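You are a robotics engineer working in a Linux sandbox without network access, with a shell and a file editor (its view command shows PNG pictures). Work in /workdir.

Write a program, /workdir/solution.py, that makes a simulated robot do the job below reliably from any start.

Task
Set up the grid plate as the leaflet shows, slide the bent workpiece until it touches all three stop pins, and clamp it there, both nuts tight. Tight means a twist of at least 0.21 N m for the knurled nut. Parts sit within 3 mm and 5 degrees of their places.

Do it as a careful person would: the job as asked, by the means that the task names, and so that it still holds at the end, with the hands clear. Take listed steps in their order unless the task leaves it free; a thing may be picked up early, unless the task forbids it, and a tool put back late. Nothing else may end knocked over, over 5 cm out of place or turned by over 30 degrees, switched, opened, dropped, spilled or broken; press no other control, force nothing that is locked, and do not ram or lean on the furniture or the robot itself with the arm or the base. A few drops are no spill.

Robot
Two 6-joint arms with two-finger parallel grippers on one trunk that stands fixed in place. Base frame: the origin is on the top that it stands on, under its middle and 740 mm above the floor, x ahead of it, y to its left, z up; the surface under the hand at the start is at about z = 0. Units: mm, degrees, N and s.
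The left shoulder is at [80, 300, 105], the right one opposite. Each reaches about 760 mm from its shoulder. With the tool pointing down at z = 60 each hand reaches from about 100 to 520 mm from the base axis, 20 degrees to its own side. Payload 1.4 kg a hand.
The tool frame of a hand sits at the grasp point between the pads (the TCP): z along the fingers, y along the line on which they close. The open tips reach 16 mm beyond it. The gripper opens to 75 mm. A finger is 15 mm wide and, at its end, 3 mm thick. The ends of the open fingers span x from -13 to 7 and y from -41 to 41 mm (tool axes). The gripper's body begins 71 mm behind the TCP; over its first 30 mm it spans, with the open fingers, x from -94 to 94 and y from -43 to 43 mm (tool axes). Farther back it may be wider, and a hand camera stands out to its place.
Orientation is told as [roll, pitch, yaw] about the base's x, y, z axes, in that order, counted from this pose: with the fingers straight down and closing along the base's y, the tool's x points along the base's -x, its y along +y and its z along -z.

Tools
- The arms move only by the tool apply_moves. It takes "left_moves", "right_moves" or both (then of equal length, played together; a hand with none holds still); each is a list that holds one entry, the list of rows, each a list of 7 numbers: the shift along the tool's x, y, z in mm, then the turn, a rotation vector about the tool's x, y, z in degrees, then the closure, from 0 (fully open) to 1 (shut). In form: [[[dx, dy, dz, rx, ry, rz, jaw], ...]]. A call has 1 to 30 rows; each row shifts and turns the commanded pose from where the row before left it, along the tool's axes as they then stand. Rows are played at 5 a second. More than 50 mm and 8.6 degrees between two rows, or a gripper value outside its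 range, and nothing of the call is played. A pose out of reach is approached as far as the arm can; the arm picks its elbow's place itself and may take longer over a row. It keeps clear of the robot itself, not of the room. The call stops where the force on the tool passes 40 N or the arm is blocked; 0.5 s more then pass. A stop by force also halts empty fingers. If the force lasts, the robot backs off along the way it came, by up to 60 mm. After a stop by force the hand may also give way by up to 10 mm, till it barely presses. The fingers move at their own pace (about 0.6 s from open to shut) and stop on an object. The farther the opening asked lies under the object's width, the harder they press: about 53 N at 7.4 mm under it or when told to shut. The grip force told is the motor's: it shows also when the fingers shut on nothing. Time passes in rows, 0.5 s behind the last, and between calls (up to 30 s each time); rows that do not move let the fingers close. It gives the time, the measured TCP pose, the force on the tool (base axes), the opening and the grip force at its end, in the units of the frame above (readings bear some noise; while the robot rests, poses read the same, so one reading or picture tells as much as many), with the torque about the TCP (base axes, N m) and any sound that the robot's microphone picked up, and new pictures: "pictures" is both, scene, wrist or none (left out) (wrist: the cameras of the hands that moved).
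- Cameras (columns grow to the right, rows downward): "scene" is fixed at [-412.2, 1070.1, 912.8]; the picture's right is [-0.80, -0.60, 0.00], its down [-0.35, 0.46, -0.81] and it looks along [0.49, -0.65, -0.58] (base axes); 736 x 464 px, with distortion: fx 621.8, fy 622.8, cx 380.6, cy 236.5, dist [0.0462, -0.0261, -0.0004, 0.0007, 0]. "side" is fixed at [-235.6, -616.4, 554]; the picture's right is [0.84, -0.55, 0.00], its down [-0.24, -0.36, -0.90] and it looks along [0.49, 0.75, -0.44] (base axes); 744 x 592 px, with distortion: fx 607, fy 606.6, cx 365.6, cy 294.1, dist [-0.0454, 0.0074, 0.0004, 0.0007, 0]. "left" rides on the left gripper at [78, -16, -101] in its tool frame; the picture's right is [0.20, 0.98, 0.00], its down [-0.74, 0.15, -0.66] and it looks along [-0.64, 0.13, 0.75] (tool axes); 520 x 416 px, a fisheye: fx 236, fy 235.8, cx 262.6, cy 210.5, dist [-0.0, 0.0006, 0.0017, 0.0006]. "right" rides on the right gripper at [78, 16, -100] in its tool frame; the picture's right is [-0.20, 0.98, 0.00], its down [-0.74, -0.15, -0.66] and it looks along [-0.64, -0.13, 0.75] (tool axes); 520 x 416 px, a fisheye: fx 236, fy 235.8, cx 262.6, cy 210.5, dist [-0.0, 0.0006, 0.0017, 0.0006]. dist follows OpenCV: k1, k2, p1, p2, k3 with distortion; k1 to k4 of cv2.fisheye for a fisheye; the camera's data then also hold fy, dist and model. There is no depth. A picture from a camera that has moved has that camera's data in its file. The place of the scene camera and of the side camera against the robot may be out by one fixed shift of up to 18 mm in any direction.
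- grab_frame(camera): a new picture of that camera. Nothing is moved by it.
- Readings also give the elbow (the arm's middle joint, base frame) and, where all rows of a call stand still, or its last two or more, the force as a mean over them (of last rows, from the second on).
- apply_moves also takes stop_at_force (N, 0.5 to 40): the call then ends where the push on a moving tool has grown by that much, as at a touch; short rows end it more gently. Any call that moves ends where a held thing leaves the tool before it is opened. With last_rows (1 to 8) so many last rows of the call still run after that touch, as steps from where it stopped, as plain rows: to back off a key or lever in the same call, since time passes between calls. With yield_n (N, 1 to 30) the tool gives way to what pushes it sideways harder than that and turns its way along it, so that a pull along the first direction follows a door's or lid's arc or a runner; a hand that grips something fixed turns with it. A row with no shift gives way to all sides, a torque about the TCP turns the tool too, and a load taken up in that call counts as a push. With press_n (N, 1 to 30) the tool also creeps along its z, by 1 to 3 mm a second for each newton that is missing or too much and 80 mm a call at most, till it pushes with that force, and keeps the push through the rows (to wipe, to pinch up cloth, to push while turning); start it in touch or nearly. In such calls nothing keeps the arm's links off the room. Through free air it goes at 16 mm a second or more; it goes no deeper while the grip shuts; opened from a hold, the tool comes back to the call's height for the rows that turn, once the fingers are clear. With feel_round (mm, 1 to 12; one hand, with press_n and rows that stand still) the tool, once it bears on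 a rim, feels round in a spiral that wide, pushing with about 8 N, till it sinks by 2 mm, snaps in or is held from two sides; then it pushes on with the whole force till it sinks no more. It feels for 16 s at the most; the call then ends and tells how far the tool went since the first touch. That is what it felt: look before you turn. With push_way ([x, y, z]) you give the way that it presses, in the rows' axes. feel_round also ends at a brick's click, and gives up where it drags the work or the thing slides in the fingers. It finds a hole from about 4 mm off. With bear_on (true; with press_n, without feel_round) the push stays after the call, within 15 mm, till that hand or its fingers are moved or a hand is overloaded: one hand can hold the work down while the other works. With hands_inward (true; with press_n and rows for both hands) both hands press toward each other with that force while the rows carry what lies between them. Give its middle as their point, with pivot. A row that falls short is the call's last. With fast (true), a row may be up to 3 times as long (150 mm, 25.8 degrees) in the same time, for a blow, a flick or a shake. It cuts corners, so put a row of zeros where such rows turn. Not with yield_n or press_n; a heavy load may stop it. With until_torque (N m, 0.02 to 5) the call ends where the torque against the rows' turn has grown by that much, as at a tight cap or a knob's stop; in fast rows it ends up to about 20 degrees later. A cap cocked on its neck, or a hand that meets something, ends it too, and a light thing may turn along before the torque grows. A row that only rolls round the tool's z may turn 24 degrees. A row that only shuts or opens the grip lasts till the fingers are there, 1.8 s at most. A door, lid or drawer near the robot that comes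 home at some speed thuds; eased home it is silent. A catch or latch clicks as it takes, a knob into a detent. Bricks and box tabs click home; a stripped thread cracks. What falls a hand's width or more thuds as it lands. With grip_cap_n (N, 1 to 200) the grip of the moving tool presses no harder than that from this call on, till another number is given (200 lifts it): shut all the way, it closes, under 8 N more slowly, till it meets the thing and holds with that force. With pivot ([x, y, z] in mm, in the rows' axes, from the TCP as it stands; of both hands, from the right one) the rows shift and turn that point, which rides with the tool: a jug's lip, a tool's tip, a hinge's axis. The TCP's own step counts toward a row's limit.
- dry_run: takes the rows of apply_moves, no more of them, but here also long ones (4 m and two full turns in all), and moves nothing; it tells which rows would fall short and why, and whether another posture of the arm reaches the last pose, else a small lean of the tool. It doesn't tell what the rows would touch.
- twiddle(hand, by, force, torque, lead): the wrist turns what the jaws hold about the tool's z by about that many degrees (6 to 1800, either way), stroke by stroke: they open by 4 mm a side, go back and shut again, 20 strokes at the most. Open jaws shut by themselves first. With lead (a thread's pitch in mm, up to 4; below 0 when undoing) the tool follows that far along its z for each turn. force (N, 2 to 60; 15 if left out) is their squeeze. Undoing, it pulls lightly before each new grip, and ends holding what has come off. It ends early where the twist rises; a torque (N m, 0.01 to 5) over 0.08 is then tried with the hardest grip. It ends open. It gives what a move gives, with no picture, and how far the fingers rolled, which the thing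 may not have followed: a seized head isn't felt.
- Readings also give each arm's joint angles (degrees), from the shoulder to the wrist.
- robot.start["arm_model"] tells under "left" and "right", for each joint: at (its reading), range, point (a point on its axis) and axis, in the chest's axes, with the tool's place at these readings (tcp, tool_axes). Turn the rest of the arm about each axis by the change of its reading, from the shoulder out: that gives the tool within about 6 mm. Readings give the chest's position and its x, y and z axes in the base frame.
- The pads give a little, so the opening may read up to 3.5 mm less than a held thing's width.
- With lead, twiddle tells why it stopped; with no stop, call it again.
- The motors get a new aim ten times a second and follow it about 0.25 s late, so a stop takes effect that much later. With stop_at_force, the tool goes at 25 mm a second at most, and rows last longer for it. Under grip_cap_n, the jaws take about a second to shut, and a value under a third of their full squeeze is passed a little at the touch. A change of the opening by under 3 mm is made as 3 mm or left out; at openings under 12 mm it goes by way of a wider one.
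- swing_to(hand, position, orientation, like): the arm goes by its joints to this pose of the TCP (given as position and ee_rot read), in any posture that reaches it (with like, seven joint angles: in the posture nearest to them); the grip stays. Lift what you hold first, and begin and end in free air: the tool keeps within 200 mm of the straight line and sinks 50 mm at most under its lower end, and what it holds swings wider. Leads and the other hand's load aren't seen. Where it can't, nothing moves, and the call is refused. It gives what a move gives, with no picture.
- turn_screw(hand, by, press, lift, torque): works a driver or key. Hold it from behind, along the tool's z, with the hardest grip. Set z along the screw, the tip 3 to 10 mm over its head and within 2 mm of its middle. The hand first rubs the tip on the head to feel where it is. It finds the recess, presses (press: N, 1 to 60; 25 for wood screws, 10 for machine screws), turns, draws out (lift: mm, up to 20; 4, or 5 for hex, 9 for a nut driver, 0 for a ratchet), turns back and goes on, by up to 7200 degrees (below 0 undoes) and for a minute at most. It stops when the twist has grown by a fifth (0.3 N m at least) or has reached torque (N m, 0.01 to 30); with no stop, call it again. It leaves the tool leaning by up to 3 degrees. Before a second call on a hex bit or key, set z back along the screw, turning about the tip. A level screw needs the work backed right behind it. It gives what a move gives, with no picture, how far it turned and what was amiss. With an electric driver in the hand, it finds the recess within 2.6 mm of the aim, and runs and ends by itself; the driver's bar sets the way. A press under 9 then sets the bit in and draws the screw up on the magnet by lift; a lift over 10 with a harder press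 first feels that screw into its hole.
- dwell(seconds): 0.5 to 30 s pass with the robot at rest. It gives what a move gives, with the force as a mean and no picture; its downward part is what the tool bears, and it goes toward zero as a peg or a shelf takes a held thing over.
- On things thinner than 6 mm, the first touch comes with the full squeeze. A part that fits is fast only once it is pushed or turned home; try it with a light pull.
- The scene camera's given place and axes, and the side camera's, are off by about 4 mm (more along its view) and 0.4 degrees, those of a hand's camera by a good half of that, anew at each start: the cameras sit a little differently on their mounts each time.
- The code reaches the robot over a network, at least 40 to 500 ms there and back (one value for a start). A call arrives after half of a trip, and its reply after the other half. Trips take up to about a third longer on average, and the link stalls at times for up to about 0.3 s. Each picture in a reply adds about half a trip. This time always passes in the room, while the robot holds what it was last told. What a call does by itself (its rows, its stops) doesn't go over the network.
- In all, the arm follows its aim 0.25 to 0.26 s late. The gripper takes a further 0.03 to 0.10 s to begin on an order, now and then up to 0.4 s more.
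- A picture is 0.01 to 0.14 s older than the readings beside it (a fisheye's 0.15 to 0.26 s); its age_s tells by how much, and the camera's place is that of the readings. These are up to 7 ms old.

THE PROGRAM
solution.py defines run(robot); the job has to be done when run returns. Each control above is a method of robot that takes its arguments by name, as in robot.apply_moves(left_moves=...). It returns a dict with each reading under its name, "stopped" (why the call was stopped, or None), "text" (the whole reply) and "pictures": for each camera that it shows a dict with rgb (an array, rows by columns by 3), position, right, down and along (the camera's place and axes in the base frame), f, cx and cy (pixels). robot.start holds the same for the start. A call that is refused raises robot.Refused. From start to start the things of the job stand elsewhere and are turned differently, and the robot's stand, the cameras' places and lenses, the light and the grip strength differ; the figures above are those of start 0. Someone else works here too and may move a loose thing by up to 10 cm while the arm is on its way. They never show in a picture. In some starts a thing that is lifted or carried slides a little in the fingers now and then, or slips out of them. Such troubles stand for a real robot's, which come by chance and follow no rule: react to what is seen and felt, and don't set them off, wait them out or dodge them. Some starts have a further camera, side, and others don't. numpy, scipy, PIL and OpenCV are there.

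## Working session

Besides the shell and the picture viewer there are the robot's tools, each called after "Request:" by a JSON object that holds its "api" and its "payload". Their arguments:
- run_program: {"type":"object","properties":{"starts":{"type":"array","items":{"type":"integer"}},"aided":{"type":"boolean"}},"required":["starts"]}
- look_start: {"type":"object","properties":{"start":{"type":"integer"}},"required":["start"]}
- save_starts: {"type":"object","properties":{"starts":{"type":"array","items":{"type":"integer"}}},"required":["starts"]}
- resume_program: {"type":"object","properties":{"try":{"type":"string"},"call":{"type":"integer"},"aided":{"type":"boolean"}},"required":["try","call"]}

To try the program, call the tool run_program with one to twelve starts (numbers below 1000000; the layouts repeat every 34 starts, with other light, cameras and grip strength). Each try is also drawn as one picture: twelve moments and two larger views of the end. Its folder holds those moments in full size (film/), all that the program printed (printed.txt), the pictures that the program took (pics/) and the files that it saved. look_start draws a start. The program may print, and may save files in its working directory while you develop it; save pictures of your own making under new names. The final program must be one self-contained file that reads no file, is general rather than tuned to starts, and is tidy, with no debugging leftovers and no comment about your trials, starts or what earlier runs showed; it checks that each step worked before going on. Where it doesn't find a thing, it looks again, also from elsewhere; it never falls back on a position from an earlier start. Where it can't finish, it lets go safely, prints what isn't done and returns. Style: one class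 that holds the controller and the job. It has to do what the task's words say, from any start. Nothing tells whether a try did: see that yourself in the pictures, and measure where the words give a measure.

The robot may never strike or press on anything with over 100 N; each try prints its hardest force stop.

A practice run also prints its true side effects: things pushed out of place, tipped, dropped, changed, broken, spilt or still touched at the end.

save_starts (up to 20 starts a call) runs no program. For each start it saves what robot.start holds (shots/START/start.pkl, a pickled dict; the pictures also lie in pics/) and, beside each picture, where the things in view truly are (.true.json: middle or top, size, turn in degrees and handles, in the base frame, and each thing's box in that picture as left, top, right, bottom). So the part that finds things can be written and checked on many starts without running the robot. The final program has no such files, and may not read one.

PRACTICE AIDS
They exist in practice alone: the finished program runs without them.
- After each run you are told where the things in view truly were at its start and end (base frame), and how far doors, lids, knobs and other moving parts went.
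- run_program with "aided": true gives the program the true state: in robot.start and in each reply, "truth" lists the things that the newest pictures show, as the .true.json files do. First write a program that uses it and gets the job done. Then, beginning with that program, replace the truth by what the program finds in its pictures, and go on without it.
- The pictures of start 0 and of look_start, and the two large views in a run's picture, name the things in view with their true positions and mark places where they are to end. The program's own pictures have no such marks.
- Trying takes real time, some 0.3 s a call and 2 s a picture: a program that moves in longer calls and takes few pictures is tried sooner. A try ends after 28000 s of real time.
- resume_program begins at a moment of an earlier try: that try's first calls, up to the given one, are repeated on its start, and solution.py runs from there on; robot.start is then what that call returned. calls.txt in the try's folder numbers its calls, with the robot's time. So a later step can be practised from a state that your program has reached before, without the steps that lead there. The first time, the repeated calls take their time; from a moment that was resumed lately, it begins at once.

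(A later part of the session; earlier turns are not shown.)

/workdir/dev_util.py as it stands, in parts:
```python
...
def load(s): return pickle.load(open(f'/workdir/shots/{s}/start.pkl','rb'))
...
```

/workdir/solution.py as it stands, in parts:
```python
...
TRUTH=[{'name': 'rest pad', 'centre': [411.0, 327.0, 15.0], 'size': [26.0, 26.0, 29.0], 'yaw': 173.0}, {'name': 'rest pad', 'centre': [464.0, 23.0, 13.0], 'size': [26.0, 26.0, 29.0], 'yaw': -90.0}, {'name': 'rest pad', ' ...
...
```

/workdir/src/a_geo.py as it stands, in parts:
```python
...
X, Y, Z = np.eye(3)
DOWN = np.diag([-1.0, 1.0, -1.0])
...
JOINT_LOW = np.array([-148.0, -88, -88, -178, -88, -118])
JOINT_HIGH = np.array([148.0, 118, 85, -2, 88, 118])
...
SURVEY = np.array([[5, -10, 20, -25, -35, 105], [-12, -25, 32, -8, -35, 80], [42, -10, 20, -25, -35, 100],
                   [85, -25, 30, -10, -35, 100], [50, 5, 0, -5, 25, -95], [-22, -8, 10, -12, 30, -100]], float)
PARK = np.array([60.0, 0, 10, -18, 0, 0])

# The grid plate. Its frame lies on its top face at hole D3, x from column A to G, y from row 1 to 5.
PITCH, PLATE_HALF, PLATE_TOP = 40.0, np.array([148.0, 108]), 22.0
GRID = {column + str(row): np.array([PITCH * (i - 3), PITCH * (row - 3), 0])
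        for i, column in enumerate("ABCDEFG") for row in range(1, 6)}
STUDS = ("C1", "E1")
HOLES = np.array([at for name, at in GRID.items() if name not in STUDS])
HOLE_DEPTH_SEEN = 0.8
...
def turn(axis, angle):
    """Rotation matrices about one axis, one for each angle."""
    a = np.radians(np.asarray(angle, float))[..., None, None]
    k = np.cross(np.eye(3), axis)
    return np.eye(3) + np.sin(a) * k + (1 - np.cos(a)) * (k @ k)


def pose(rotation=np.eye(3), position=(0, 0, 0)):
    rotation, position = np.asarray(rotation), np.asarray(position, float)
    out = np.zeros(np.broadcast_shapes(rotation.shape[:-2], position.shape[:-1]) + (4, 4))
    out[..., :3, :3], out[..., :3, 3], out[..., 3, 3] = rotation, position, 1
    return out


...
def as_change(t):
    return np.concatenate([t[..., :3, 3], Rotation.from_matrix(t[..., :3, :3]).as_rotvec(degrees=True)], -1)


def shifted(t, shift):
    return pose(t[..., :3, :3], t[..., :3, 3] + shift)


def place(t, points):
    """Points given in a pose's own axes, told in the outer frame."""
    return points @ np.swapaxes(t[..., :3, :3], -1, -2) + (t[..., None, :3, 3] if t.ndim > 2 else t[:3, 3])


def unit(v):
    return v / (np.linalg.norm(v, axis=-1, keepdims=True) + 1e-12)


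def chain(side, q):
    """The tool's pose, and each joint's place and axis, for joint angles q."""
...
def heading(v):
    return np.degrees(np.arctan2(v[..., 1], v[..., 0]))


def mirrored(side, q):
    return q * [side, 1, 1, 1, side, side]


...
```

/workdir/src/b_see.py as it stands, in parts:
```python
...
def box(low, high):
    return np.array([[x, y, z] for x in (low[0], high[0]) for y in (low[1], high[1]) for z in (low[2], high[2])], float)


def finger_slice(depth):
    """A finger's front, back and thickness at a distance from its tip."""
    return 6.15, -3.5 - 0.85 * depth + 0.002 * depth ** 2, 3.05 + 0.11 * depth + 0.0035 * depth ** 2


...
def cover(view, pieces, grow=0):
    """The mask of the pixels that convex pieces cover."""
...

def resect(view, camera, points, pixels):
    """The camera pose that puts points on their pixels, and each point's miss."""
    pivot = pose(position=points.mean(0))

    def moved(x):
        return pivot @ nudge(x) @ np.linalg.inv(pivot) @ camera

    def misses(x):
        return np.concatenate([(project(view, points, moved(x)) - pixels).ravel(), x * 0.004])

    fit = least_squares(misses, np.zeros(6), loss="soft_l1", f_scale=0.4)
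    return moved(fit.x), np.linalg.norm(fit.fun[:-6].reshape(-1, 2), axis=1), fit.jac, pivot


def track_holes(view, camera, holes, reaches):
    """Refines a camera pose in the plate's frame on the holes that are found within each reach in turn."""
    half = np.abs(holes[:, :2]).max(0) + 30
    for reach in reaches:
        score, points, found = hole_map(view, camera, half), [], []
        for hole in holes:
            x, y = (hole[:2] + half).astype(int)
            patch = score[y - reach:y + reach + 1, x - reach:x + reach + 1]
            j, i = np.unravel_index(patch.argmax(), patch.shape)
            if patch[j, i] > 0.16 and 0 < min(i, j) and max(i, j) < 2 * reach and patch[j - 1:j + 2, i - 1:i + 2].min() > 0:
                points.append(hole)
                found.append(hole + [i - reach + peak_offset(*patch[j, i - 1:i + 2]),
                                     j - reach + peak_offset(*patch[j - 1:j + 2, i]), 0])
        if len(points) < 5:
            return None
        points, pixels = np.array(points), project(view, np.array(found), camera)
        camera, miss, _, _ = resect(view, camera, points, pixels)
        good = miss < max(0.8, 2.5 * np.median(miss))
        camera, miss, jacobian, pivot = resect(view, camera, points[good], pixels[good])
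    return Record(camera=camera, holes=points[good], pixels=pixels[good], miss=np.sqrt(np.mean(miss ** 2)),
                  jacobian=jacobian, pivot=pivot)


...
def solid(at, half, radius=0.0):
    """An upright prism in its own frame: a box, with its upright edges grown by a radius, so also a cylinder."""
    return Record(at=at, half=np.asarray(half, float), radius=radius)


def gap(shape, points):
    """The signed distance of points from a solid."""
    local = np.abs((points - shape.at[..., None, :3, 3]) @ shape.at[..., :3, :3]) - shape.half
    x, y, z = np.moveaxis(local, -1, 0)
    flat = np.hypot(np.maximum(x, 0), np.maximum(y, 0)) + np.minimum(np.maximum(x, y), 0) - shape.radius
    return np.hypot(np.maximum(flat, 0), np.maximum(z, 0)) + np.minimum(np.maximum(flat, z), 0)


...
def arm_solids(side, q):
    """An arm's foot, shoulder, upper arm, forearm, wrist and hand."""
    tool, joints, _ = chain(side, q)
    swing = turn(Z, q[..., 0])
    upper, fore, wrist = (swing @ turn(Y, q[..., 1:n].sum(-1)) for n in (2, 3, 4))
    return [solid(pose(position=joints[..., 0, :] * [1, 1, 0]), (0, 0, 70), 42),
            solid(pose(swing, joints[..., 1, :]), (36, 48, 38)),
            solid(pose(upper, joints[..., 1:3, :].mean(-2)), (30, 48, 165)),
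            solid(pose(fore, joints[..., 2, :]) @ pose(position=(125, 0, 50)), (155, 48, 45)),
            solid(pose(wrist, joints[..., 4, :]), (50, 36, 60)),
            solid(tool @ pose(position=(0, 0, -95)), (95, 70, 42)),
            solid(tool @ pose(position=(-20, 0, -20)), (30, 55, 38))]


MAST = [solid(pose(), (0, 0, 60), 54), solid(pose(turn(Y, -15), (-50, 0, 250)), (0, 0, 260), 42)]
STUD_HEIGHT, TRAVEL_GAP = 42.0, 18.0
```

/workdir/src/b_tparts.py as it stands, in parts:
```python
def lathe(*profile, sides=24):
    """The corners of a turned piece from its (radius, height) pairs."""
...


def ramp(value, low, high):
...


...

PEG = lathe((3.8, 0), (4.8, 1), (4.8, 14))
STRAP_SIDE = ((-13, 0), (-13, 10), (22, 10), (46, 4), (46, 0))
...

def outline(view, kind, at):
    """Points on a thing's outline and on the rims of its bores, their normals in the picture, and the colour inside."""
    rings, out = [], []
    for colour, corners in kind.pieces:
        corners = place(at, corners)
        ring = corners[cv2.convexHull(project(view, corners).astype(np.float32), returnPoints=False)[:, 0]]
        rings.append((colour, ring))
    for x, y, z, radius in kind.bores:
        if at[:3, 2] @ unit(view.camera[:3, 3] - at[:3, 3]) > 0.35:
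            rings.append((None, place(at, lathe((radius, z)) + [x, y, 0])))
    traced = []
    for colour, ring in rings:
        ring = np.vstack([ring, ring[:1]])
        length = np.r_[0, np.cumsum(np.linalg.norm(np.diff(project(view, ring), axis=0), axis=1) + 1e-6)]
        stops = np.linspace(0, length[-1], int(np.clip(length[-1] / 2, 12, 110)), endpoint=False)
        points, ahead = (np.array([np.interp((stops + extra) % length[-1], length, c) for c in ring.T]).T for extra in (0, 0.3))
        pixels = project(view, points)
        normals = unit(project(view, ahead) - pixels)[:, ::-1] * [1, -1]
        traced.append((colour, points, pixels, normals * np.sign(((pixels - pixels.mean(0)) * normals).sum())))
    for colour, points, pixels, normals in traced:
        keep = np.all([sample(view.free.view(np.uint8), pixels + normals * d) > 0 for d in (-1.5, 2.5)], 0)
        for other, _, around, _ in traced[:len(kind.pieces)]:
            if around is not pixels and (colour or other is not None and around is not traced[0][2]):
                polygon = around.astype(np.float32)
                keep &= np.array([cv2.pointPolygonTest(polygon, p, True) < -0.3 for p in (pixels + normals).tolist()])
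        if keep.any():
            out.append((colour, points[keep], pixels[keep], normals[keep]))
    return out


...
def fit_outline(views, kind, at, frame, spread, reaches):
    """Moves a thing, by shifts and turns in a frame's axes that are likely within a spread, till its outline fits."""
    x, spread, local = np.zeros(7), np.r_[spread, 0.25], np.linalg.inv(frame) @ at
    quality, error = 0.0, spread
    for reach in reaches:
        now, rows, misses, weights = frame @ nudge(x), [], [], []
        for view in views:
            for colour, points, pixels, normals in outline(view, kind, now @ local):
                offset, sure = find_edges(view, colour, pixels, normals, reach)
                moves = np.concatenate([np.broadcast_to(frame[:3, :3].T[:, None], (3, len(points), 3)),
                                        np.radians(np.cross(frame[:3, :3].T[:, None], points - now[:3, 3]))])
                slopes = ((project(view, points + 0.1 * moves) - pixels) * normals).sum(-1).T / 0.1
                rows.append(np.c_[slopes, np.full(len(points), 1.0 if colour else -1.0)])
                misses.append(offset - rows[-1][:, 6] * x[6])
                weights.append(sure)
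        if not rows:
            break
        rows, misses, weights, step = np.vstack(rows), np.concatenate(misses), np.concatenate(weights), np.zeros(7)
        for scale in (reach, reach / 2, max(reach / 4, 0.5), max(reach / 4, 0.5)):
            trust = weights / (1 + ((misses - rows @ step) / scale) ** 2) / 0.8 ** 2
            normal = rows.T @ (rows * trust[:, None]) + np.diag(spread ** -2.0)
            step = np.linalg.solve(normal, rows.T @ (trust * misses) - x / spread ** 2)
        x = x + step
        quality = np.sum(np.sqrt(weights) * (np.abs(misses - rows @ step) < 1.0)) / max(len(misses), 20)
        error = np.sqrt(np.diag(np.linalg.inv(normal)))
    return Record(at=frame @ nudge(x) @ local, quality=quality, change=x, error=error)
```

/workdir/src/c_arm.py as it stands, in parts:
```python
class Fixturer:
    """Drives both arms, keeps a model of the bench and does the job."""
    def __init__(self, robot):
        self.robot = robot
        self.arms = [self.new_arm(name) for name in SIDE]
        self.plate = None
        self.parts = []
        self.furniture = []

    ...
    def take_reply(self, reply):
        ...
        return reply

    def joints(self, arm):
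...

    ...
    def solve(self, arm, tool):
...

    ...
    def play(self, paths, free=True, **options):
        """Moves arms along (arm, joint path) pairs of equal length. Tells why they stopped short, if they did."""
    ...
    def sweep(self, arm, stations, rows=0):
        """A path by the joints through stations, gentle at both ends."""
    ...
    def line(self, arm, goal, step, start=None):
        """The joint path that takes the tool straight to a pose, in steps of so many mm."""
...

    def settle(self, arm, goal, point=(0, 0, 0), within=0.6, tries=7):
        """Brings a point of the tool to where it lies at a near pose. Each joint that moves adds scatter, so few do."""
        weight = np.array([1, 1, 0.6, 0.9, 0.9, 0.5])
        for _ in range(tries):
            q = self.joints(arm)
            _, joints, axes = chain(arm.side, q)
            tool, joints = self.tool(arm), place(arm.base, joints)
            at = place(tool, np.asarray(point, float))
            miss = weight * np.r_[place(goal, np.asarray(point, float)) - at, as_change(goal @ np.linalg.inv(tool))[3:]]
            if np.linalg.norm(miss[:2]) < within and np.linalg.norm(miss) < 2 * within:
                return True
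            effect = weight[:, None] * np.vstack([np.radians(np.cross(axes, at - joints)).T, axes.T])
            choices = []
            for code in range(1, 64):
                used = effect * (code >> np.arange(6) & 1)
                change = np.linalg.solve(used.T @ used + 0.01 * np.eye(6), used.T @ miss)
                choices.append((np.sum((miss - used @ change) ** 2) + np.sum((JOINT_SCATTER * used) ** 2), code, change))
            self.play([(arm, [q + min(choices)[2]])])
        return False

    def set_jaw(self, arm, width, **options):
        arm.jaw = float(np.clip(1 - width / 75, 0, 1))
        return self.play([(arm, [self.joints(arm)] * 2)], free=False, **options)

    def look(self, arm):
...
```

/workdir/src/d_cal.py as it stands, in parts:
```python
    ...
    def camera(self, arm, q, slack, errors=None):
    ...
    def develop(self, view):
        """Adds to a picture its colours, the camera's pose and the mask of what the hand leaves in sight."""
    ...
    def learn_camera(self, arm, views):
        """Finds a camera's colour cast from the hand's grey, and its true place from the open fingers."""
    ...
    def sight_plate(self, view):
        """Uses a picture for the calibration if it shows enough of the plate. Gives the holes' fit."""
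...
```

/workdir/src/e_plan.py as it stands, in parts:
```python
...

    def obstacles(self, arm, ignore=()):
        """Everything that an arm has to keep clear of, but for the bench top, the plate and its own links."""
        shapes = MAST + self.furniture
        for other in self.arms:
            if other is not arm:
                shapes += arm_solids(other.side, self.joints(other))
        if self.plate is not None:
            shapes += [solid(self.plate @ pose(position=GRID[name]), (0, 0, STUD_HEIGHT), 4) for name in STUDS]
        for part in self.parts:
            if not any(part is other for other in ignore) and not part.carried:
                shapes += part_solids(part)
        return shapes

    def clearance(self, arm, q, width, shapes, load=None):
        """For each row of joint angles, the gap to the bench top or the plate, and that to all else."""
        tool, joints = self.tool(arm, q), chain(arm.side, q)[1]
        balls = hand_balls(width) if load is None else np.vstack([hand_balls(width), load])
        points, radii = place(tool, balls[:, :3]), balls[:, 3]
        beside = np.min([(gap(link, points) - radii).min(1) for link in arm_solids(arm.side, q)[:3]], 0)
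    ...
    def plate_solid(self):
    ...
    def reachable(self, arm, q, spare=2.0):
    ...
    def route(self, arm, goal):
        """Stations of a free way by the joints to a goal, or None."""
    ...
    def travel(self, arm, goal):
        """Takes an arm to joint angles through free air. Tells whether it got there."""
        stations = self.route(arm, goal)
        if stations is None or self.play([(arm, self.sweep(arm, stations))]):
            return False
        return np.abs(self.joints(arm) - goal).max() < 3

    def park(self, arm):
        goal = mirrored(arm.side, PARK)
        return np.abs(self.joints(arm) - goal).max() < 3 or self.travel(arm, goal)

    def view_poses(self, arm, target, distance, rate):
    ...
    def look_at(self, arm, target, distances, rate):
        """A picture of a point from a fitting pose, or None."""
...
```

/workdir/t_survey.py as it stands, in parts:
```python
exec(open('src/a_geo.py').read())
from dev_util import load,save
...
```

View /workdir/tmp/a.png

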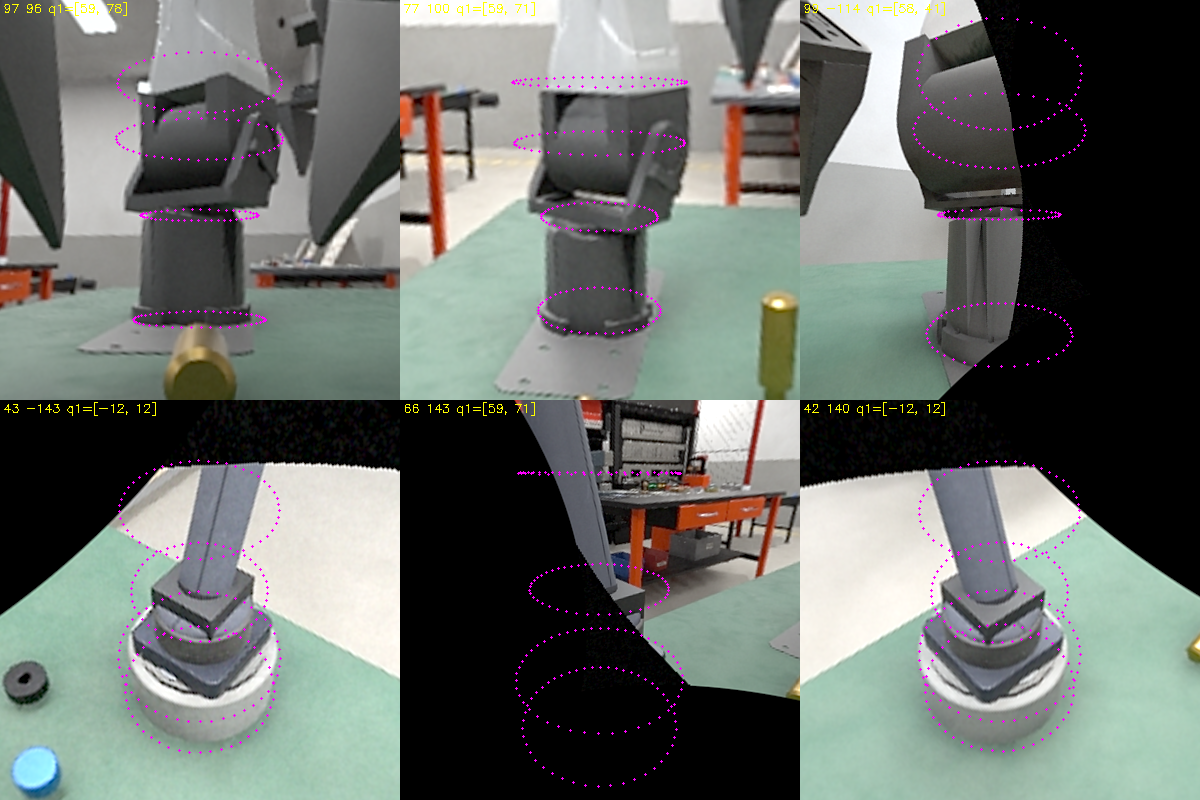

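```bash
cd /workdir && python - <<'E'
import re
def sub(path,a,b):
    s=open(path).read(); assert s.count(a)==1,(path,a,s.count(a)); open(path,'w').write(s.replace(a,b))
sub('src/b_see.py','''(0, 0, 70), 42),
            solid(pose(swing, joints[..., 1, :]), (36, 48, 38)),
            solid(pose(upper, joints[..., 1:3, :].mean(-2)), (30, 48, 165)),''','''(0, 0, 70), 37),
            solid(pose(swing, joints[..., 1, :]) @ pose(position=(-10, 0, 0)), (30, 26, 42), 16),
            solid(pose(upper, joints[..., 1:3, :].mean(-2)), (32, 42, 160)),''')
sub('src/b_see.py','''MAST = [solid(pose(), (0, 0, 60), 54), solid(pose(turn(Y, -15), (-50, 0, 250)), (0, 0, 260), 42)]
STUD_HEIGHT, TRAVEL_GAP = 42.0, 18.0
''','''MAST = [solid(pose(), (0, 0, 58), 52), solid(pose(), (0, 0, 110), 37),
        solid(pose(turn(Y, -22), (-90, 0, 320)), (0, 0, 260), 32)]
''')
sub('src/b_see.py','''def resect(view, camera, points, pixels):
    """The camera pose that puts points on their pixels, and each point's miss."""''','''def resect(view, camera, points, pixels, trust):
    """The camera pose that puts points on their pixels, and each point's miss. With trust it keeps its heading."""''')
sub('src/b_see.py','''.ravel(), x * 0.004])''','''.ravel(), x * np.repeat([0.004, trust], 3)])''')
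sub('src/b_see.py','''def track_holes(view, camera, holes, reaches):''','''def track_holes(view, camera, holes, reaches, trust=0.004):''')
sub('src/b_see.py','''resect(view, camera, points, pixels)
''','''resect(view, camera, points, pixels, trust)
''')
sub('src/b_see.py','''points[good], pixels[good])
''','''points[good], pixels[good], trust)
''')
sub('src/a_geo.py','''STUDS = ("C1", "E1")
''','''STUDS, STUD_HEIGHT, PEG_LENGTH = ("C1", "E1"), 42.0, 14.0
''')
sub('src/a_geo.py','''PARK = np.array([60.0, 0, 10, -18, 0, 0])
''','''PARK = np.array([60.0, 0, 10, -18, 0, 0])
TRAVEL_GAP, HOVER, JAW_ROOM = 18.0, 45.0, 16.0
''')
s=open('src/b_tparts.py').read()
a=s.index('PEG = lathe'); b=s.index('def outline(')
s=s[:a]+'''def grasp_table(closing, headings, anchors, depths, contact):
    """Tool poses in a part's frame that close on its contact points, and their costs."""
    rotations = (turn(closing, np.arange(-180, 180, 7.5))[:, None] @ turn(Z, headings) @ DOWN).reshape(-1, 3, 3)
    tools = np.concatenate([pose(rotations, anchor - rotations @ [1 - depth / 4, 0, 16 - depth])
                            for anchor in np.array(anchors, float) for depth in depths])
    x, _, z = np.moveaxis(place(np.linalg.inv(tools), np.array(contact, float)), -1, 0)
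    front, back, _ = finger_slice(16 - z)
    held = (z < 15) & (z > -14) & (x < front - 1) & (x > back + 1)
    length = np.sqrt(12 * sum(np.ma.array(v, mask=~held).var(1).filled(0) for v in (x, z)))
    bite = np.max(np.where(held, 16 - z, 0), 1)
    good = length > 5
    return tools[good], 8 / length[good] + 8 / bite[good]


def part_kind(name, pieces, bores, width, grasps, stances, closing=None):
    """A kind of part: its convex pieces with their colours, its bores (x, y, z, radius), how it is gripped,
    and how it can lie on the bench (turn, cost of leaving it so). Turned parts have no closing way of their own."""
    corners, solids, balls = np.vstack([points for _, points in pieces]), [], []
    for _, points in pieces:
        low, high = points.min(0), points.max(0)
        half, radius = (high - low) / 2, 0.0
        if closing is None:
            half, radius = half * Z, half[0]
        solids.append(solid(pose(position=(low + high) / 2), half, radius))
        rim = [np.linspace(a, b, int((b - a) / 18) + 2) for a, b in zip(low, high)]
        balls += [(x, y, z, 1) for x in rim[0] for y in rim[1] for z in rim[2]]
    stances = [(pose(rotation, -(corners @ rotation.T)[:, 2].min() * Z), cost) for rotation, cost in stances]
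    return Record(name=name, pieces=pieces, bores=bores, width=width, grasps=grasps[0], grasp_costs=grasps[1],
                  stances=stances, closing=closing, corners=corners, solids=solids, balls=np.array(balls),
                  middle=(pieces[0][1].min(0) + pieces[0][1].max(0)) / 2,
                  spins=pose(turn(Z, np.arange(0, 360, 15 if closing is None else 360))))


def round_grasps(low, high, heights):
    return grasp_table(Y, [0], np.outer(heights, Z), (4, 6, 9, 12), np.outer(np.arange(low, high + 0.1), Z))


UPRIGHT, FLIPPED, LYING = turn(Y, [0, 180, 90])
PEG = lathe((3.8, 0), (4.8, 1), (4.8, PEG_LENGTH))
STRAP_SIDE = ((-13, 0), (-13, 10), (22, 10), (46, 4), (46, 0))
PAD = part_kind("pad", [("blue", lathe((13, 14), (13, 28.2), (12.2, 29))), ("any", PEG)], [], 26,
                round_grasps(14, 28, (19, 21.5, 24)), [(UPRIGHT, 4), (FLIPPED, 0), (LYING, 1)])
PIN = part_kind("pin", [("brass", lathe((8, 14), (8, 54.5), (6.5, 56))), ("brass", PEG)], [], 16,
                round_grasps(14, 54, (26, 36, 46)), [(UPRIGHT, 12), (FLIPPED, 8), (LYING, 3)])
SLEEVE = part_kind("sleeve", [("black", lathe((8.2, 0), (9.1, 0.9), (9.1, 16.1), (8.2, 17)))], [(0, 0, 17, 4.8)], 18,
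                   round_grasps(1, 16, (7, 10)), [(UPRIGHT, 0), (LYING, 6)])
NUT = part_kind("nut", [("black", lathe((14.7, 5), (14.7, 17))), ("black", lathe((8, 0), (8, 5)))], [(0, 0, 17, 4.2)], 29.5,
                round_grasps(5, 17, (11,)), [(UPRIGHT, 0), (FLIPPED, 0), (LYING, 3)])
STRAP = part_kind("strap", [("orange", np.array([[x, y, z] for x in (-11.0, 11) for y, z in STRAP_SIDE]))], [(0, 0, 10, 4.8)], 22,
                  grasp_table(X, [90, -90], [(0, 17, 5)], (2, 3, 4.5, 7), box((0, 0, 1), (0, 22, 9)).tolist()
                              + [(0, y, z) for y in range(2, 30, 2) for z in (1, 3, 5, 7)]),
                  [(UPRIGHT, 0), (FLIPPED, 0), (turn(X, 90), 6)], X)
WORKPIECE = part_kind("workpiece", [("steel", box((-70, -45, 0), (70, 45, 2))), ("steel", box((-70, 43, 0), (70, 45, 34)))],
                      [(-50, 10, 2, 4.5), (50, 10, 2, 4.5)], 2,
                      grasp_table(Y, [0, 180], [(0, 44, 22)], (6, 11), [(x, 44, z) for x in range(-24, 25, 3) for z in range(4, 35, 3)]),
                      [(UPRIGHT, 0)], Y)


def middle(part):
    return place(part.at, part.kind.middle)


def part_solids(part):
    return [solid(part.at @ shape.at, shape.half, shape.radius) for shape in part.kind.solids]


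def load_balls(part):
    return np.c_[place(part.grip, part.kind.balls[:, :3]), part.kind.balls[:, 3]]


def hover(tools):
    """Where the open fingers come from on their way to a grasp."""
    return shifted(tools, HOVER * unit(Z - tools[..., :3, 2]))


def squared(kind, grip, anchor):
    """A part's pose in the hand once the shut fingers have squared and centred it."""
    way = grip[1, :3]
    want = unit(way * [1, 1, 0]) if kind.closing is None else kind.closing * np.sign(way @ kind.closing)
    rotation = grip[:3, :3] @ Rotation.from_rotvec(np.cross(want, way)).as_matrix()
    return pose(rotation, place(grip, anchor) * [1, 0, 1] - rotation @ anchor)


'''+s[b:]
s=s.replace("np.r_[spread, 0.25]","np.r_[spread, 0.35]")
open('src/b_tparts.py','w').write(s)

sub('src/e_plan.py','''        shapes = MAST + self.furniture
        for other in self.arms:
            if other is not arm:
                shapes += arm_solids(other.side, self.joints(other))
''','''        shapes = MAST + self.furniture + arm_solids(-arm.side, mirrored(-arm.side, PARK))
''')
sub('src/e_plan.py','''            if not any(part is other for other in ignore) and not part.carried:
''','''            if part is not ignore and part.grip is None and part.at is not None:
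''')
sub('src/e_plan.py','ignore=()','ignore=None')
sub('src/e_plan.py','''        stations = self.route(arm, goal)
        if stations is None or self.play([(arm, self.sweep(arm, stations))]):
            return False
        return np.abs(self.joints(arm) - goal).max() < 3

    def park(self, arm):
        goal = mirrored(arm.side, PARK)
        return np.abs(self.joints(arm) - goal).max() < 3 or self.travel(arm, goal)
''','''        for other in self.arms:
            if other is not arm and not self.park(other):
                return False
        return self.go(arm, goal)

    def go(self, arm, goal):
        stations = self.route(arm, goal)
        if stations is None or self.play([(arm, self.sweep(arm, stations))]):
            return False
        return np.abs(self.joints(arm) - goal).max() < 3

    def park(self, arm):
        goal = mirrored(arm.side, PARK)
        return np.abs(arm.q + arm.errors[:6] - goal).max() < 5 or self.go(arm, goal)
''')
sub('src/c_arm.py','''    def settle(self''','''    def glide(self, arm, goal, step=8, free=True, **options):
        """Takes the tool straight to a pose, as far as that is in reach."""
        path = self.line(arm, goal, step)
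        path = path[np.cumprod(self.reachable(arm, path, -1)) > 0]
        return self.play([(arm, path)], free, **options) if len(path) else "out of reach"

    def settle(self''')
E
cat > src/f_grasp.py <<'E'

    def sunk(self, kind, at):
        """How far a part at a pose has to rise to come out of a hole or off a stud."""
        local = np.linalg.inv(self.plate) @ at
        name = min(GRID, key=lambda name: np.linalg.norm((GRID[name] - local[:3, 3])[:2]))
        if np.linalg.norm((GRID[name] - local[:3, 3])[:2]) > 5 or local[2, 2] < 0.9:
            return 0.0
        return max(0.0, (STUD_HEIGHT if name in STUDS and kind.bores else 0) - local[2, 3])

    def stop(self, kind, at, cost=0.0, name=None):
        """A place where a part can be taken or left."""
        return Record(at=at, cost=cost, name=name, rise=self.sunk(kind, at) + 16)

    def relays(self, part):
        """Places to leave a part so as to take it anew: spare holes, and free spots on the bench."""
        kind, stops = part.kind, []
        shapes = self.obstacles(self.arms[0], part) + arm_solids(1, PARK)[:1]
        if kind in (PAD, PIN):
            for name in ("A1", "A3", "A5", "D5", "G1", "G3", "G5"):
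                at = self.plate @ pose(position=GRID[name] - PEG_LENGTH * Z)
                if min(gap(shape, place(at, 20 * Z[None]))[0] for shape in shapes) > 18:
                    stops.append(self.stop(kind, at, 2.5, name))
        spots = np.array([[x, y, 12.0] for x in range(60, 521, 20) for y in range(-700, 701, 20)])
        room = np.min([gap(shape, spots) for shape in shapes + [self.plate_solid()]], 0)
        room = room - np.linalg.norm(kind.corners - kind.middle, axis=1).max()
        spots, room = spots[room > 20], room[room > 20]
        wishes = [middle(part), self.plate[:3, 3], (200, 0, 0), (380, 0, 0)]
        wishes += [(x, y * side, 0) for x, y in ((260, 130), (330, 300), (230, 480)) for side in (1, -1)]
        chosen = {np.argmin(np.linalg.norm(spots - wish, axis=1) - 3 * np.minimum(room, 60)) for wish in wishes if len(spots)}
        for k in sorted(chosen):
            for stance, cost in kind.stances:
                even = kind.closing is None and abs(stance[2, 2]) > 0.9
                for yaw in range(0, 360, 360 if even else 30):
                    at = pose(turn(Z, yaw)) @ stance
                    at = shifted(at, (spots[k] - place(at, kind.middle)) * [1, 1, 0])
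                    stops.append(self.stop(kind, at, cost + 2 * ramp(room[k], 50, 20)))
        return stops

    def rate_reach(self, arm, kind, stop, grasps):
        """The tool poses for each spin of a part and each grasp, and their costs as far as reach and the bench go."""
        tools = (stop.at @ kind.spins)[:, None] @ grasps
        cost = np.full(tools.shape[:2], np.inf, np.float32)
        likely = (tools[..., 2, 2] < -0.45) & (np.abs(tools[..., 2, 1]) < 0.3)
        likely[likely] = (tools[likely][:, 2] @ HAND_EXTREMES).min(1) > 0.5
        tools_left = tools[likely]
        q = self.solve(arm, tools_left)
        read = q - arm.errors[:6]
        spare = np.minimum(np.minimum(read - JOINT_LOW, JOINT_HIGH - read).min(1), q[:, 2] + 62)
        lean = np.degrees(np.arcsin(np.abs(tools_left[:, 2, :2])))
        rated = (2 * ramp(spare, 14, 3) + (lean[:, 0] / 40) ** 2 + lean[:, 1] / 8 + np.abs(q[:, 4]) / 90
                 + np.abs(q[:, 5]) / 200 + ramp(q[:, 2], 0, -60))
        cost[likely] = np.where(spare > 3, rated, np.inf)
        return tools, cost

    def rate_room(self, arm, kind, stop, tools, shapes):
        """The further cost of tool poses for how near the hand comes to things there and on its ways in and out."""
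        ways = np.array([tools, shifted(tools, stop.rise * Z), (tools + hover(tools)) / 2, hover(tools)])
        q = self.solve(arm, ways)
        good = self.reachable(arm, q).all(0)
        cost = np.full(len(tools), np.inf)
        if good.any():
            gaps = self.clearance(arm, q[:, good].reshape(-1, 6), kind.width + JAW_ROOM, shapes)
            below, beside = np.reshape(gaps, (2, len(ways), -1)).min(1)
            cost[good] = np.where((below > 0.5) & (beside > 1.5), 1.5 * ramp(below, 3, 0.5) + 6 * ramp(beside, 14, 1.5) ** 2, np.inf)
        return cost

    def plan(self, part, goal, holder=None):
        """The next step on the cheapest chain of carries to a goal: the arm, the stop and the tool's pose there.
        That is a grasp, or, for a part in a hand, where to leave it. None if there is no such chain."""
        kind = part.kind
        grasps, grasp_costs = kind.grasps, kind.grasp_costs + 4
        if holder:
            grasps, grasp_costs = np.concatenate([grasps, [np.linalg.inv(part.grip)]]), np.r_[grasp_costs, np.inf]
        stops = [goal] + ([] if holder else [self.stop(kind, part.at, np.inf)])
        shapes = [self.obstacles(arm, part) for arm in self.arms]
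        checked, costs, best = {}, [], None
        for enough in (13 if holder is None else 6, np.inf):
            costs += [[self.rate_reach(arm, kind, stop, grasps)[1].min(0) for arm in self.arms] for stop in stops[len(costs):]]
            table = np.array(costs)
            if kind is NUT:
                table[0][:, np.abs(grasps[:, 2, 2]) < 0.998] = np.inf
            for _ in range(1500):
                for key, (cost, _) in checked.items():
                    table[key] = cost
                total, steps = cheapest_chain(table, np.array([stop.cost for stop in stops]), grasp_costs,
                                              holder and self.arms.index(holder))
                doubtful = [key for key in steps if key not in checked]
                if total > enough or not doubtful:
                    break
                for key in doubtful:
                    stop, arm = stops[key[0]], self.arms[key[1]]
                    tools, cost = (a[:, 0] for a in self.rate_reach(arm, kind, stop, grasps[key[2], None]))
                    left = np.isfinite(cost)
                    cost[left] += self.rate_room(arm, kind, stop, tools[left], shapes[key[1]])
                    checked[key] = cost.min(), tools[cost.argmin()]
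            if steps and not doubtful:
                best = Record(arm=self.arms[steps[0][1]], stop=stops[steps[0][0]], tool=checked[steps[0]][1], cost=total)
            if best and total <= enough:
                break
            stops += self.relays(part)
        return best
E
cat >> src/b_tparts.py <<'E'


def cheapest_chain(table, stop_costs, grasp_costs, holder):
    """The cost and the (stop, arm, grasp) steps of the best way to stop 0, from stop 1 or from an arm's last grasp.
    The table holds the cost of each stop for each arm and grasp."""
    to_go, rounds = np.where(np.arange(len(table)), np.inf, 0.0), []
    for _ in range(4):
        leaving = table + to_go[:, None, None]
        taking = (table + leaving.min(0) + grasp_costs).reshape(len(table), -1)
        rounds.append((leaving, taking))
        to_go = np.r_[0, (taking.min(1) + stop_costs)[1:]]
    if holder is None:
        total, hold = taking[1].min(), divmod(taking[1].argmin(), table.shape[2])
        steps = [(1, *hold)]
    else:
        steps, hold = [], (holder, table.shape[2] - 1)
        total = leaving[:, hold[0], hold[1]].min()
    if not np.isfinite(total):
        return total, []
    for k in range(3, -1, -1):
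        stop = rounds[k][0][:, hold[0], hold[1]].argmin()
        steps.append((stop, *hold))
        if stop == 0:
            return total, steps
        hold = divmod(rounds[k - 1][1][stop].argmin(), table.shape[2])
        steps.append((stop, *hold))
E
cat >> src/b_see.py <<'E'
HAND_EXTREMES = np.array([(x, 0, z, 1) for x, z in ((6.15, 16), (-3.5, 16), (-91, -55), (94, -98), (81, -117))]).T
E
cat > build.py <<'E'
import glob,sys
src=''.join(open(f).read() for f in sorted(glob.glob('/workdir/src/[a-y]_*.py')))
tail=''.join(open(f).read() for f in sys.argv[1:]) if sys.argv[1:] else open('/workdir/src/z_run.py').read()
open('/workdir/solution.py','w').write(src+tail)
compile(src+tail,'solution.py','exec'); print(len((src+tail).splitlines()),'lines')
E
cat > t_plan.py <<'E'
exec(open('dev_off.py').read())
for k in (PAD,PIN,SLEEVE,NUT,STRAP,WORKPIECE): print(k.name,len(k.grasps),k.grasp_costs.min().round(2),k.grasp_costs.max().round(2),len(k.balls))
E
python t_plan.py
```

```text
pad 576 0.9 2.8 26
pin 576 0.48 2.73 24
sleeve 384 0.88 2.73 18
nut 192 1.06 2.73 26
strap 384 0.62 2.82 30
workpiece 192 0.48 0.77 180
```

```bash
cd /workdir && cat > src/g_act.py <<'E'

    # ---- Handling

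    def unhidden(self, view, part=None):
        """A picture without what the robot or the parts hide, of those only the ones before a given part."""
        eye, pieces = view.camera[:3, 3], []
        for other in self.parts:
            if other is not part and other.at is not None:
                if part is None or np.linalg.norm(middle(other) - eye) < np.linalg.norm(middle(part) - eye):
                    pieces += [place(other.at, corners) for _, corners in other.kind.pieces]
        return Record(**{**vars(view), "free": view.free & ~cover(view, pieces, 2)})

    def refit(self, view, part, frame, spread):
        """Corrects a part's pose from a picture, if it is about where it was taken to be."""
        view = self.unhidden(view, part)
        for reaches in ((9, 6, 4, 3, 2, 2), (22, 14, 9, 6, 4, 3, 2, 2)):
            fit = fit_outline([view], part.kind, part.at, frame, spread, reaches)
            if fit.quality > 0.55:
                part.at = fit.at
                return True
        return False

    def refit_resting(self, view, part, spread):
        turning = 1 if part.kind.closing is None and abs(part.at[2, 2]) > 0.9 else 2 * spread
        return self.refit(view, part, pose(position=middle(part)), [spread, spread, 2, 0.7, 0.7, turning])

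    def refit_held(self, view, part):
        tool = self.tool(view.arm)
        part.at = tool @ part.grip
        found = self.refit(view, part, tool, [2.5, 0.5, 1.5, 1.5, 3, 1.5])
        part.grip = np.linalg.inv(tool) @ part.at
        return found

    def plate_in(self, view):
        """The plate's pose as one picture has it, which cancels what is left of the arm's errors there."""
        fix = track_holes(self.unhidden(view), np.linalg.inv(self.plate) @ view.camera, HOLES, (6, 3), 0.6)
        if fix is None or fix.miss > 0.6:
            return self.plate
        return view.camera @ np.linalg.inv(fix.camera) @ pose(position=HOLE_DEPTH_SEEN * Z)

    def inspect(self, part):
        """Looks at a resting part from above and near by."""
        at = middle(part)
        for arm in sorted(self.arms, key=lambda arm: abs(np.hypot(at[0] - 60, at[1] - 300 * arm.side) - 280) - 40 * (arm is self.busy)):
            self.set_jaw(arm, 75, 0)
            view = self.look_at(arm, at, (160, 200, 260), lambda sight, q: 8 * (1 + sight[:, 2]) + np.abs(q[:, 4]) / 40)
            if view is not None:
                return self.refit_resting(view, part, 5)
        return False

    def take(self, part, step):
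        """Grasps a part and lifts it. Tells whether it is in the hand."""
        arm, kind = step.arm, part.kind
        self.set_jaw(arm, kind.width + JAW_ROOM, 0)
        if not self.travel(arm, self.solve(arm, hover(step.tool))):
            return False
        before = part.at
        if not self.refit_resting(self.develop(self.look(arm)), part, 1.5):
            return False
        moved = part.at @ np.linalg.inv(before)
        if np.linalg.norm(place(moved, step.tool[:3, 3]) - step.tool[:3, 3]) > 8:
            return False
        tool = moved @ step.tool
        self.glide(arm, tool @ pose(position=-4 * Z), 9)
        self.settle(arm, tool, within=0.9, tries=3)
        self.set_jaw(arm, 0, 4)
        if abs(arm.width + 1.5 - kind.width) > 3.5:
            self.let_go(arm, kind)
            return False
        anchor = place(np.linalg.inv(part.at), tool[:3, 3])
        anchor = anchor * Z if kind.closing is None else place(np.linalg.inv(part.at) @ tool, np.zeros(3))
        part.grip, arm.held = squared(kind, np.linalg.inv(self.tool(arm)) @ part.at, anchor), part
        self.glide(arm, shifted(self.tool(arm), step.stop.rise * Z), 5)
        return True

    def let_go(self, arm, kind):
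        """Opens the fingers and backs away."""
        if arm.held:
            arm.held.at = self.tool(arm) @ arm.held.grip
            arm.held.grip = arm.held = None
        self.set_jaw(arm, kind.width + JAW_ROOM - 4, 3)
        self.glide(arm, hover(self.tool(arm)), 8)

    def tool_for(self, part, at, near):
        """The tool's pose, closest to a given one, that holds a part at a pose."""
        spin = 0
        if part.kind.closing is None:
            local = np.linalg.inv(at) @ near @ part.grip
            spin = np.degrees(np.arctan2(local[1, 0] - local[0, 1], local[0, 0] + local[1, 1]))
        return at @ pose(turn(Z, spin)) @ np.linalg.inv(part.grip)

    def put(self, part, step):
        """Carries the part in the hand to a stop and sets it down. It stays in the hand if that cannot be done."""
        arm, stop = step.arm, step.stop
        if not self.travel(arm, self.solve(arm, shifted(step.tool, stop.rise * Z))):
            return False
        view = self.develop(self.look(arm))
        self.refit_held(view, part)
        if stop.name is None:
            tool = self.tool_for(part, stop.at, step.tool)
            self.glide(arm, shifted(tool, 3 * Z), 6)
            self.glide(arm, shifted(tool, -2.5 * Z), 2, False)
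            return True
        at = self.plate_in(view) @ np.linalg.inv(self.plate) @ stop.at
        return self.seat(arm, part, at, self.tool_for(part, at, step.tool), stop.rise - 16)

    def seat(self, arm, part, at, tool, depth):
        """Lowers a held part into its hole or over its stud."""
        point = part.grip[:3, 3]
        self.glide(arm, shifted(tool, (depth + 4) * Z), 5)
        self.settle(arm, shifted(tool, (depth + 2) * Z), point, 0.5)
        self.glide(arm, shifted(tool, max(depth - 7, 0) * Z), 2, False)
        self.glide(arm, shifted(tool, -1.5 * Z), 3, False)
        return True
E
python - <<'E'
def sub(path,a,b):
    s=open(path).read(); assert s.count(a)==1,(path,a,s.count(a)); open(path,'w').write(s.replace(a,b))
sub('/workdir/src/c_arm.py','''    def set_jaw(self, arm, width, **options):
        arm.jaw = float(np.clip(1 - width / 75, 0, 1))
        return self.play([(arm, [self.joints(arm)] * 2)], free=False, **options)
''','''    def set_jaw(self, arm, width, rows):
        """Opens or shuts the fingers over so many rows, the arm at rest; with no rows, during its next move."""
        jaws = np.linspace(1 - arm.width / 75, 1 - width / 75, rows + 1)[1:].clip(0, 1)
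        arm.jaw = float(np.clip(1 - width / 75, 0, 1))
        if rows:
            moves = {arm.name + "_moves": [[[0] * 6 + [jaw] for jaw in jaws.tolist()]]}
            self.take_reply(self.robot.apply_moves(pictures="none", **moves))
''')
sub('/workdir/src/c_arm.py','''        self.plate = None
''','''        self.plate = self.busy = None
''')
sub('/workdir/src/e_plan.py','''                return False
        return self.go(arm, goal)
''','''                return False
        self.busy = arm
        return self.go(arm, goal)
''')
E
cat > dev_log.py <<'E'

# ---- dev logging
import pickle,time
np.set_printoptions(suppress=True,linewidth=200,precision=1)
LOG=open('log.txt','w'); F=None; VIEWS=[]
def log(*a): print(f"{getattr(F,'reply',{}).get('t',0):.0f}s #{CALLS[0]}",*a,file=LOG,flush=True)
CALLS=[0]
class Spy:
    def __init__(s,r): s.r=r; s.start=r.start; s.Refused=r.Refused
    def __getattr__(s,n):
        def call(**k):
            CALLS[0]+=1; out=getattr(s.r,n)(**k)
            if out.get('stopped') or n not in('apply_moves','grab_frame') or 'press_n' in k or 'sound' in out['text']: log(n,'|',' '.join(l for l in out['text'].splitlines() if not l.startswith(('left_','right_','chest','t:')))[:600])
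            return out
        return call
def wrap(name,after):
    old=getattr(Fixturer,name)
    def new(self,*a,**k):
        t=time.process_time(); r=old(self,*a,**k); after(self,r,time.process_time()-t,*a,**k); return r
    setattr(Fixturer,name,new)
def _look(f,v,dt,arm):
    v.n=len(VIEWS); v.t=getattr(f,'reply',{}).get('t',0)
    VIEWS.append(dict(hand=arm.name,rgb=cv2.imencode('.png',v.rgb)[1],q=v.q,slack=v.slack,width=v.width,lens=v.lens,others=[q for _,q in v.others],fits=[],errors=arm.errors,plate=f.plate,t=v.t))
wrap('look',_look)
_fo=fit_outline
def fit_outline(views,kind,at,frame,spread,reaches):
    r=_fo(views,kind,at,frame,spread,reaches); v=views[0]
    if hasattr(v,'n'):
        VIEWS[v.n]['fits'].append((kind.name,at,r.at,r.quality,v.camera)); log(f'  fit v{v.n} {kind.name} q={r.quality:.2f}',r.change,'at',place(r.at,kind.middle))
    return r
wrap('plan',lambda f,r,dt,part,goal,holder=None: log('plan',part.kind.name,'held' if holder else '',r and f"{r.arm.name} cost {r.cost:.1f} stop {r.stop.name} {r.stop.at[:3,3]} axis {r.stop.at[:3,2]} toolz {r.tool[:3,2]} q {f.solve(r.arm,r.tool).round()}",f'{dt:.1f}cpu'))
wrap('take',lambda f,r,dt,part,step: log('take',r,'w',step.arm.width,part.grip is not None and part.grip[:3,3]))
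wrap('plate_in',lambda f,r,dt,v: log('  plate_in',r is not f.plate and as_change(np.linalg.inv(f.plate)@r)))
def _glide(f,r,dt,arm,goal,*a,**k):
    if arm.held or r: log('  glide',r or '',f.tool(arm)[:3,3]-goal[:3,3],'F',arm.force,'w',arm.width)
wrap('glide',_glide)
wrap('settle',lambda f,r,dt,arm,goal,*a,**k: log('  settle',r,f.tool(arm)[:3,3]-goal[:3,3]))
wrap('go',lambda f,r,dt,arm,goal: r or log('GO FAILED',arm.name,goal,f.joints(arm)))
def dump(f):
    pickle.dump(f.robot.start,open('start.pkl','wb')); pickle.dump(VIEWS,open('views.pkl','wb'))
    pickle.dump(dict(plate=f.plate,arms=[(a.errors,a.mount,getattr(a,'gains',None)) for a in f.arms]),open('cal.pkl','wb'))
E
cat > exp5.py <<'E'
SHORT={'rest pad':PAD,'stop pin':PIN,'spacer sleeve':SLEEVE,'knurled nut':NUT,'clamp strap':STRAP,'bent steel workpiece':WORKPIECE}
def run(robot):
    global F
    F=f=Fixturer(Spy(robot))
    try: body(f)
    finally: dump(f)
def body(f):
    views=[]
    for t in TRUTH:
        at=pose(turn(Z,t['yaw']),t['centre']); h=np.array(t['size'])/2
        if t['name']=='leaflet':
            n=turn(Z,t['yaw'])[:,1]; n=n*np.sign(n[0]); G=pose(turn(Z,heading(n)),np.array(t['centre'])*[1,1,0]-96*n)
            f.furniture.append(solid(G@pose(turn(Y,32))@pose(position=(40,0,156)),(45,215,160)))
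        elif t['name'] in SHORT:
            k=SHORT[t['name']]; at[2,3]=0
            if k is STRAP: at=at@pose(position=(0,-16.5,0))
            f.parts.append(Record(kind=k,at=at,grip=None))
        else: f.furniture.append(solid(at,h))
    for q in SURVEY:
        goals=[(a,mirrored(a.side,q)) for a in f.arms]; n=max(len(f.sweep(a,[g])) for a,g in goals)
        f.play([(a,f.sweep(a,[g],n)) for a,g in goals]); views+=[f.look(a) for a in f.arms]
    for a in f.arms: f.learn_camera(a,[v for v in views if v.arm is a])
    left=[f.develop(v) for v in views]
    for _ in range(2): left=[v for v in left if not f.sight_plate(v)]
    for a in f.arms: f.park(a)
    for a in f.arms:
        for k in range(4):
            seen=np.array([s.q for s in a.sightings]+[a.q])
            v=f.look_at(a,f.plate[:3,3],(230,300,380),lambda d,q:-np.linalg.norm((q[:,None]-seen)*[1,1.5,1.5,1,1,.4],axis=2).min(1)/30+4*np.maximum(0,d[:,2]+.8)+np.abs(q[:,4])/40)
            if v is not None: f.sight_plate(v)
    log('plate',f.plate[:3,3])
    todo=list(f.parts)
    for kind,name,z in [(PAD,'C3',-14),(PAD,'E3',-14),(PAD,'D2',-14),(PIN,'B3',-14),(PIN,'C4',-14),(PIN,'E4',-14),(WORKPIECE,'D3',15),(SLEEVE,'C1',0),(SLEEVE,'E1',0),(STRAP,'C1',17),(STRAP,'E1',17),(NUT,'C1',27)]:
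        part=[p for p in todo if p.kind is kind][0]; todo=[p for p in todo if p is not part]
        local=GRID[name]+z*Z+([2,-17,0] if kind is WORKPIECE else 0)
        log('=====',kind.name,name)
        for _ in range(4):
            goal=f.stop(kind,f.plate@pose(position=local),name=name)
            f.inspect(part)
            step=f.plan(part,goal)
            if step is None: break
            if not f.take(part,step): continue
            arm=step.arm; step=f.plan(part,goal,arm)
            if step is None: return
            if kind is NUT and step.stop is goal:
                f.travel(arm,f.solve(arm,shifted(step.tool,goal.rise*Z))); v=f.develop(f.look(arm)); f.refit_held(v,part)
                at=f.plate_in(v)@np.linalg.inv(f.plate)@goal.at; tool=f.tool_for(part,at,step.tool)
                f.glide(arm,shifted(tool,19*Z),5); f.settle(arm,shifted(tool,17*Z),part.grip[:3,3],.4); f.glide(arm,shifted(tool,10*Z),2,False)
                f.look(arm)
                for k in range(2):
                    f.take_reply(f.robot.twiddle(hand=arm.name,by=720,force=15,torque=0.3,lead=1.25)); log('tw',f.tool(arm)[:3,3]-tool[:3,3],arm.q,arm.width); f.look(arm)
                return
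            f.put(part,step); f.let_go(arm,kind)
            if step.stop is goal:
                v=f.develop(f.look(arm)); P=f.plate_in(v); f.refit_resting(v,part,2); log('result',as_change(np.linalg.inv(P@pose(position=local))@part.at))
                break
E
python - <<'E'
import json
T=json.load(open('/workdir/shots/0/pics/000_scene.true.json'))['things']
print([(t['name'],t['centre'],t['yaw']) for t in T])
E
grep -o "truth.*" runs/010_start0/printed.txt | head -3; ls runs/010_start0
```

```text
[('rest pad', [460.0, 477.0, 15.0], -156.0), ('rest pad', [392.0, 191.0, 15.0], 142.0), ('rest pad', [393.0, 279.0, 15.0], 138.0), ('stop pin', [277.0, 598.0, 28.0], -51.0), ('stop pin', [181.0, 339.0, 28.0], 46.0), ('stop pin', [431.0, 413.0, 28.0], 0.0), ('bent steel workpiece', [395.0, -64.0, 17.0], -92.0), ('spacer sleeve', [84.0, 55.0, 9.0], -154.0), ('clamp strap', [328.0, -189.0, 5.0], 97.0), ('spacer sleeve', [101.0, 182.0, 9.0], 32.0), ('clamp strap', [177.0, -117.0, 5.0], 48.0), ('knurled nut', [303.0, -60.0, 9.0], 98.0), ('knurled nut', [56.0, 130.0, 9.0], 21.0), ('leaflet', [571.0, 192.0, 133.0], -94.0), ('parts bin', [590.0, -320.0, 63.0], -87.0), ('rubber mallet', [630.0, 620.0, 29.0], -82.0)]
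calls.txt
film
film.png
log.pkl
pics
printed.txt
solution.py
```

```bash
cd /workdir && python - <<'E'
s=open('exp5.py').read()
s=s.replace("for t in TRUTH:","for t in f.robot.start['truth']:").replace("    log('plate',f.plate[:3,3])\n","    log('plate',f.plate[:3,3]); f.furniture.append(solid(f.plate@pose(position=(-290,0,-22)),(75,95,22)))\n")
open('exp5.py','w').write(s)
E
python build.py dev_log.py exp5.py
```

```text
1250 lines
```

Request:
{"api": "run_program", "payload": {"starts": [0], "aided": true}}

```text
start 0: the program ran to its end; ended at 582 s after 295 calls; force stops 0; side effects: none; picture: runs/012_start0/film.png
truly, at the start (base frame, mm): rest pad middle [460.0, 477.0, 15.0], turned -156.0 degrees; rest pad middle [392.0, 191.0, 15.0], turned 142.0 degrees; rest pad middle [393.0, 279.0, 15.0], turned 138.0 degrees; stop pin middle [277.0, 598.0, 28.0], turned -51.0 degrees; stop pin middle [181.0, 339.0, 28.0], turned 46.0 degrees; stop pin middle [431.0, 413.0, 28.0], turned 0.0 degrees; bent steel workpiece middle [395.0, -64.0, 17.0], turned -92.0 degrees; spacer sleeve middle [84.0, 55.0, 9.0], turned -154.0 degrees; clamp strap middle [328.0, -189.0, 5.0], turned 97.0 degrees; spacer sleeve middle [101.0, 182.0, 9.0], turned 32.0 degrees; clamp strap middle [177.0, -117.0, 5.0], turned 48.0 degrees; knurled nut middle [303.0, -60.0, 9.0], turned 98.0 degrees; knurled nut middle [56.0, 130.0, 9.0], turned 21.0 degrees; leaflet middle [571.0, 192.0, 133.0], turned -94.0 degrees; parts bin middle [590.0, -320.0, 63.0], turned -87.0 degrees; rubber mallet middle [630.0, 620.0, 29.0], turned -82.0 degrees
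truly, at the end (base frame, mm): rest pad middle [260.0, 220.0, 23.0], turned 165.0 degrees; rest pad middle [260.0, 140.0, 23.0], turned 136.0 degrees; rest pad middle [220.0, 180.0, 23.0], turned 120.0 degrees; stop pin middle [260.0, 260.0, 36.0], turned -164.0 degrees; stop pin middle [300.0, 220.0, 36.0], turned -60.0 degrees; stop pin middle [300.0, 140.0, 36.0], turned -44.0 degrees; bent steel workpiece middle [244.0, 177.0, 54.0], turned -89.0 degrees; spacer sleeve middle [179.0, 220.0, 31.0], turned 92.0 degrees; clamp strap middle [195.0, 215.0, 44.0], turned -109.0 degrees; spacer sleeve middle [180.0, 140.0, 31.0], turned -59.0 degrees; clamp strap middle [197.0, 140.0, 44.0], turned -90.0 degrees; knurled nut middle [97.0, 200.0, 9.0], turned -75.0 degrees; knurled nut middle [56.0, 130.0, 9.0], turned 21.0 degrees; leaflet middle [571.0, 192.0, 133.0], turned -94.0 degrees
```

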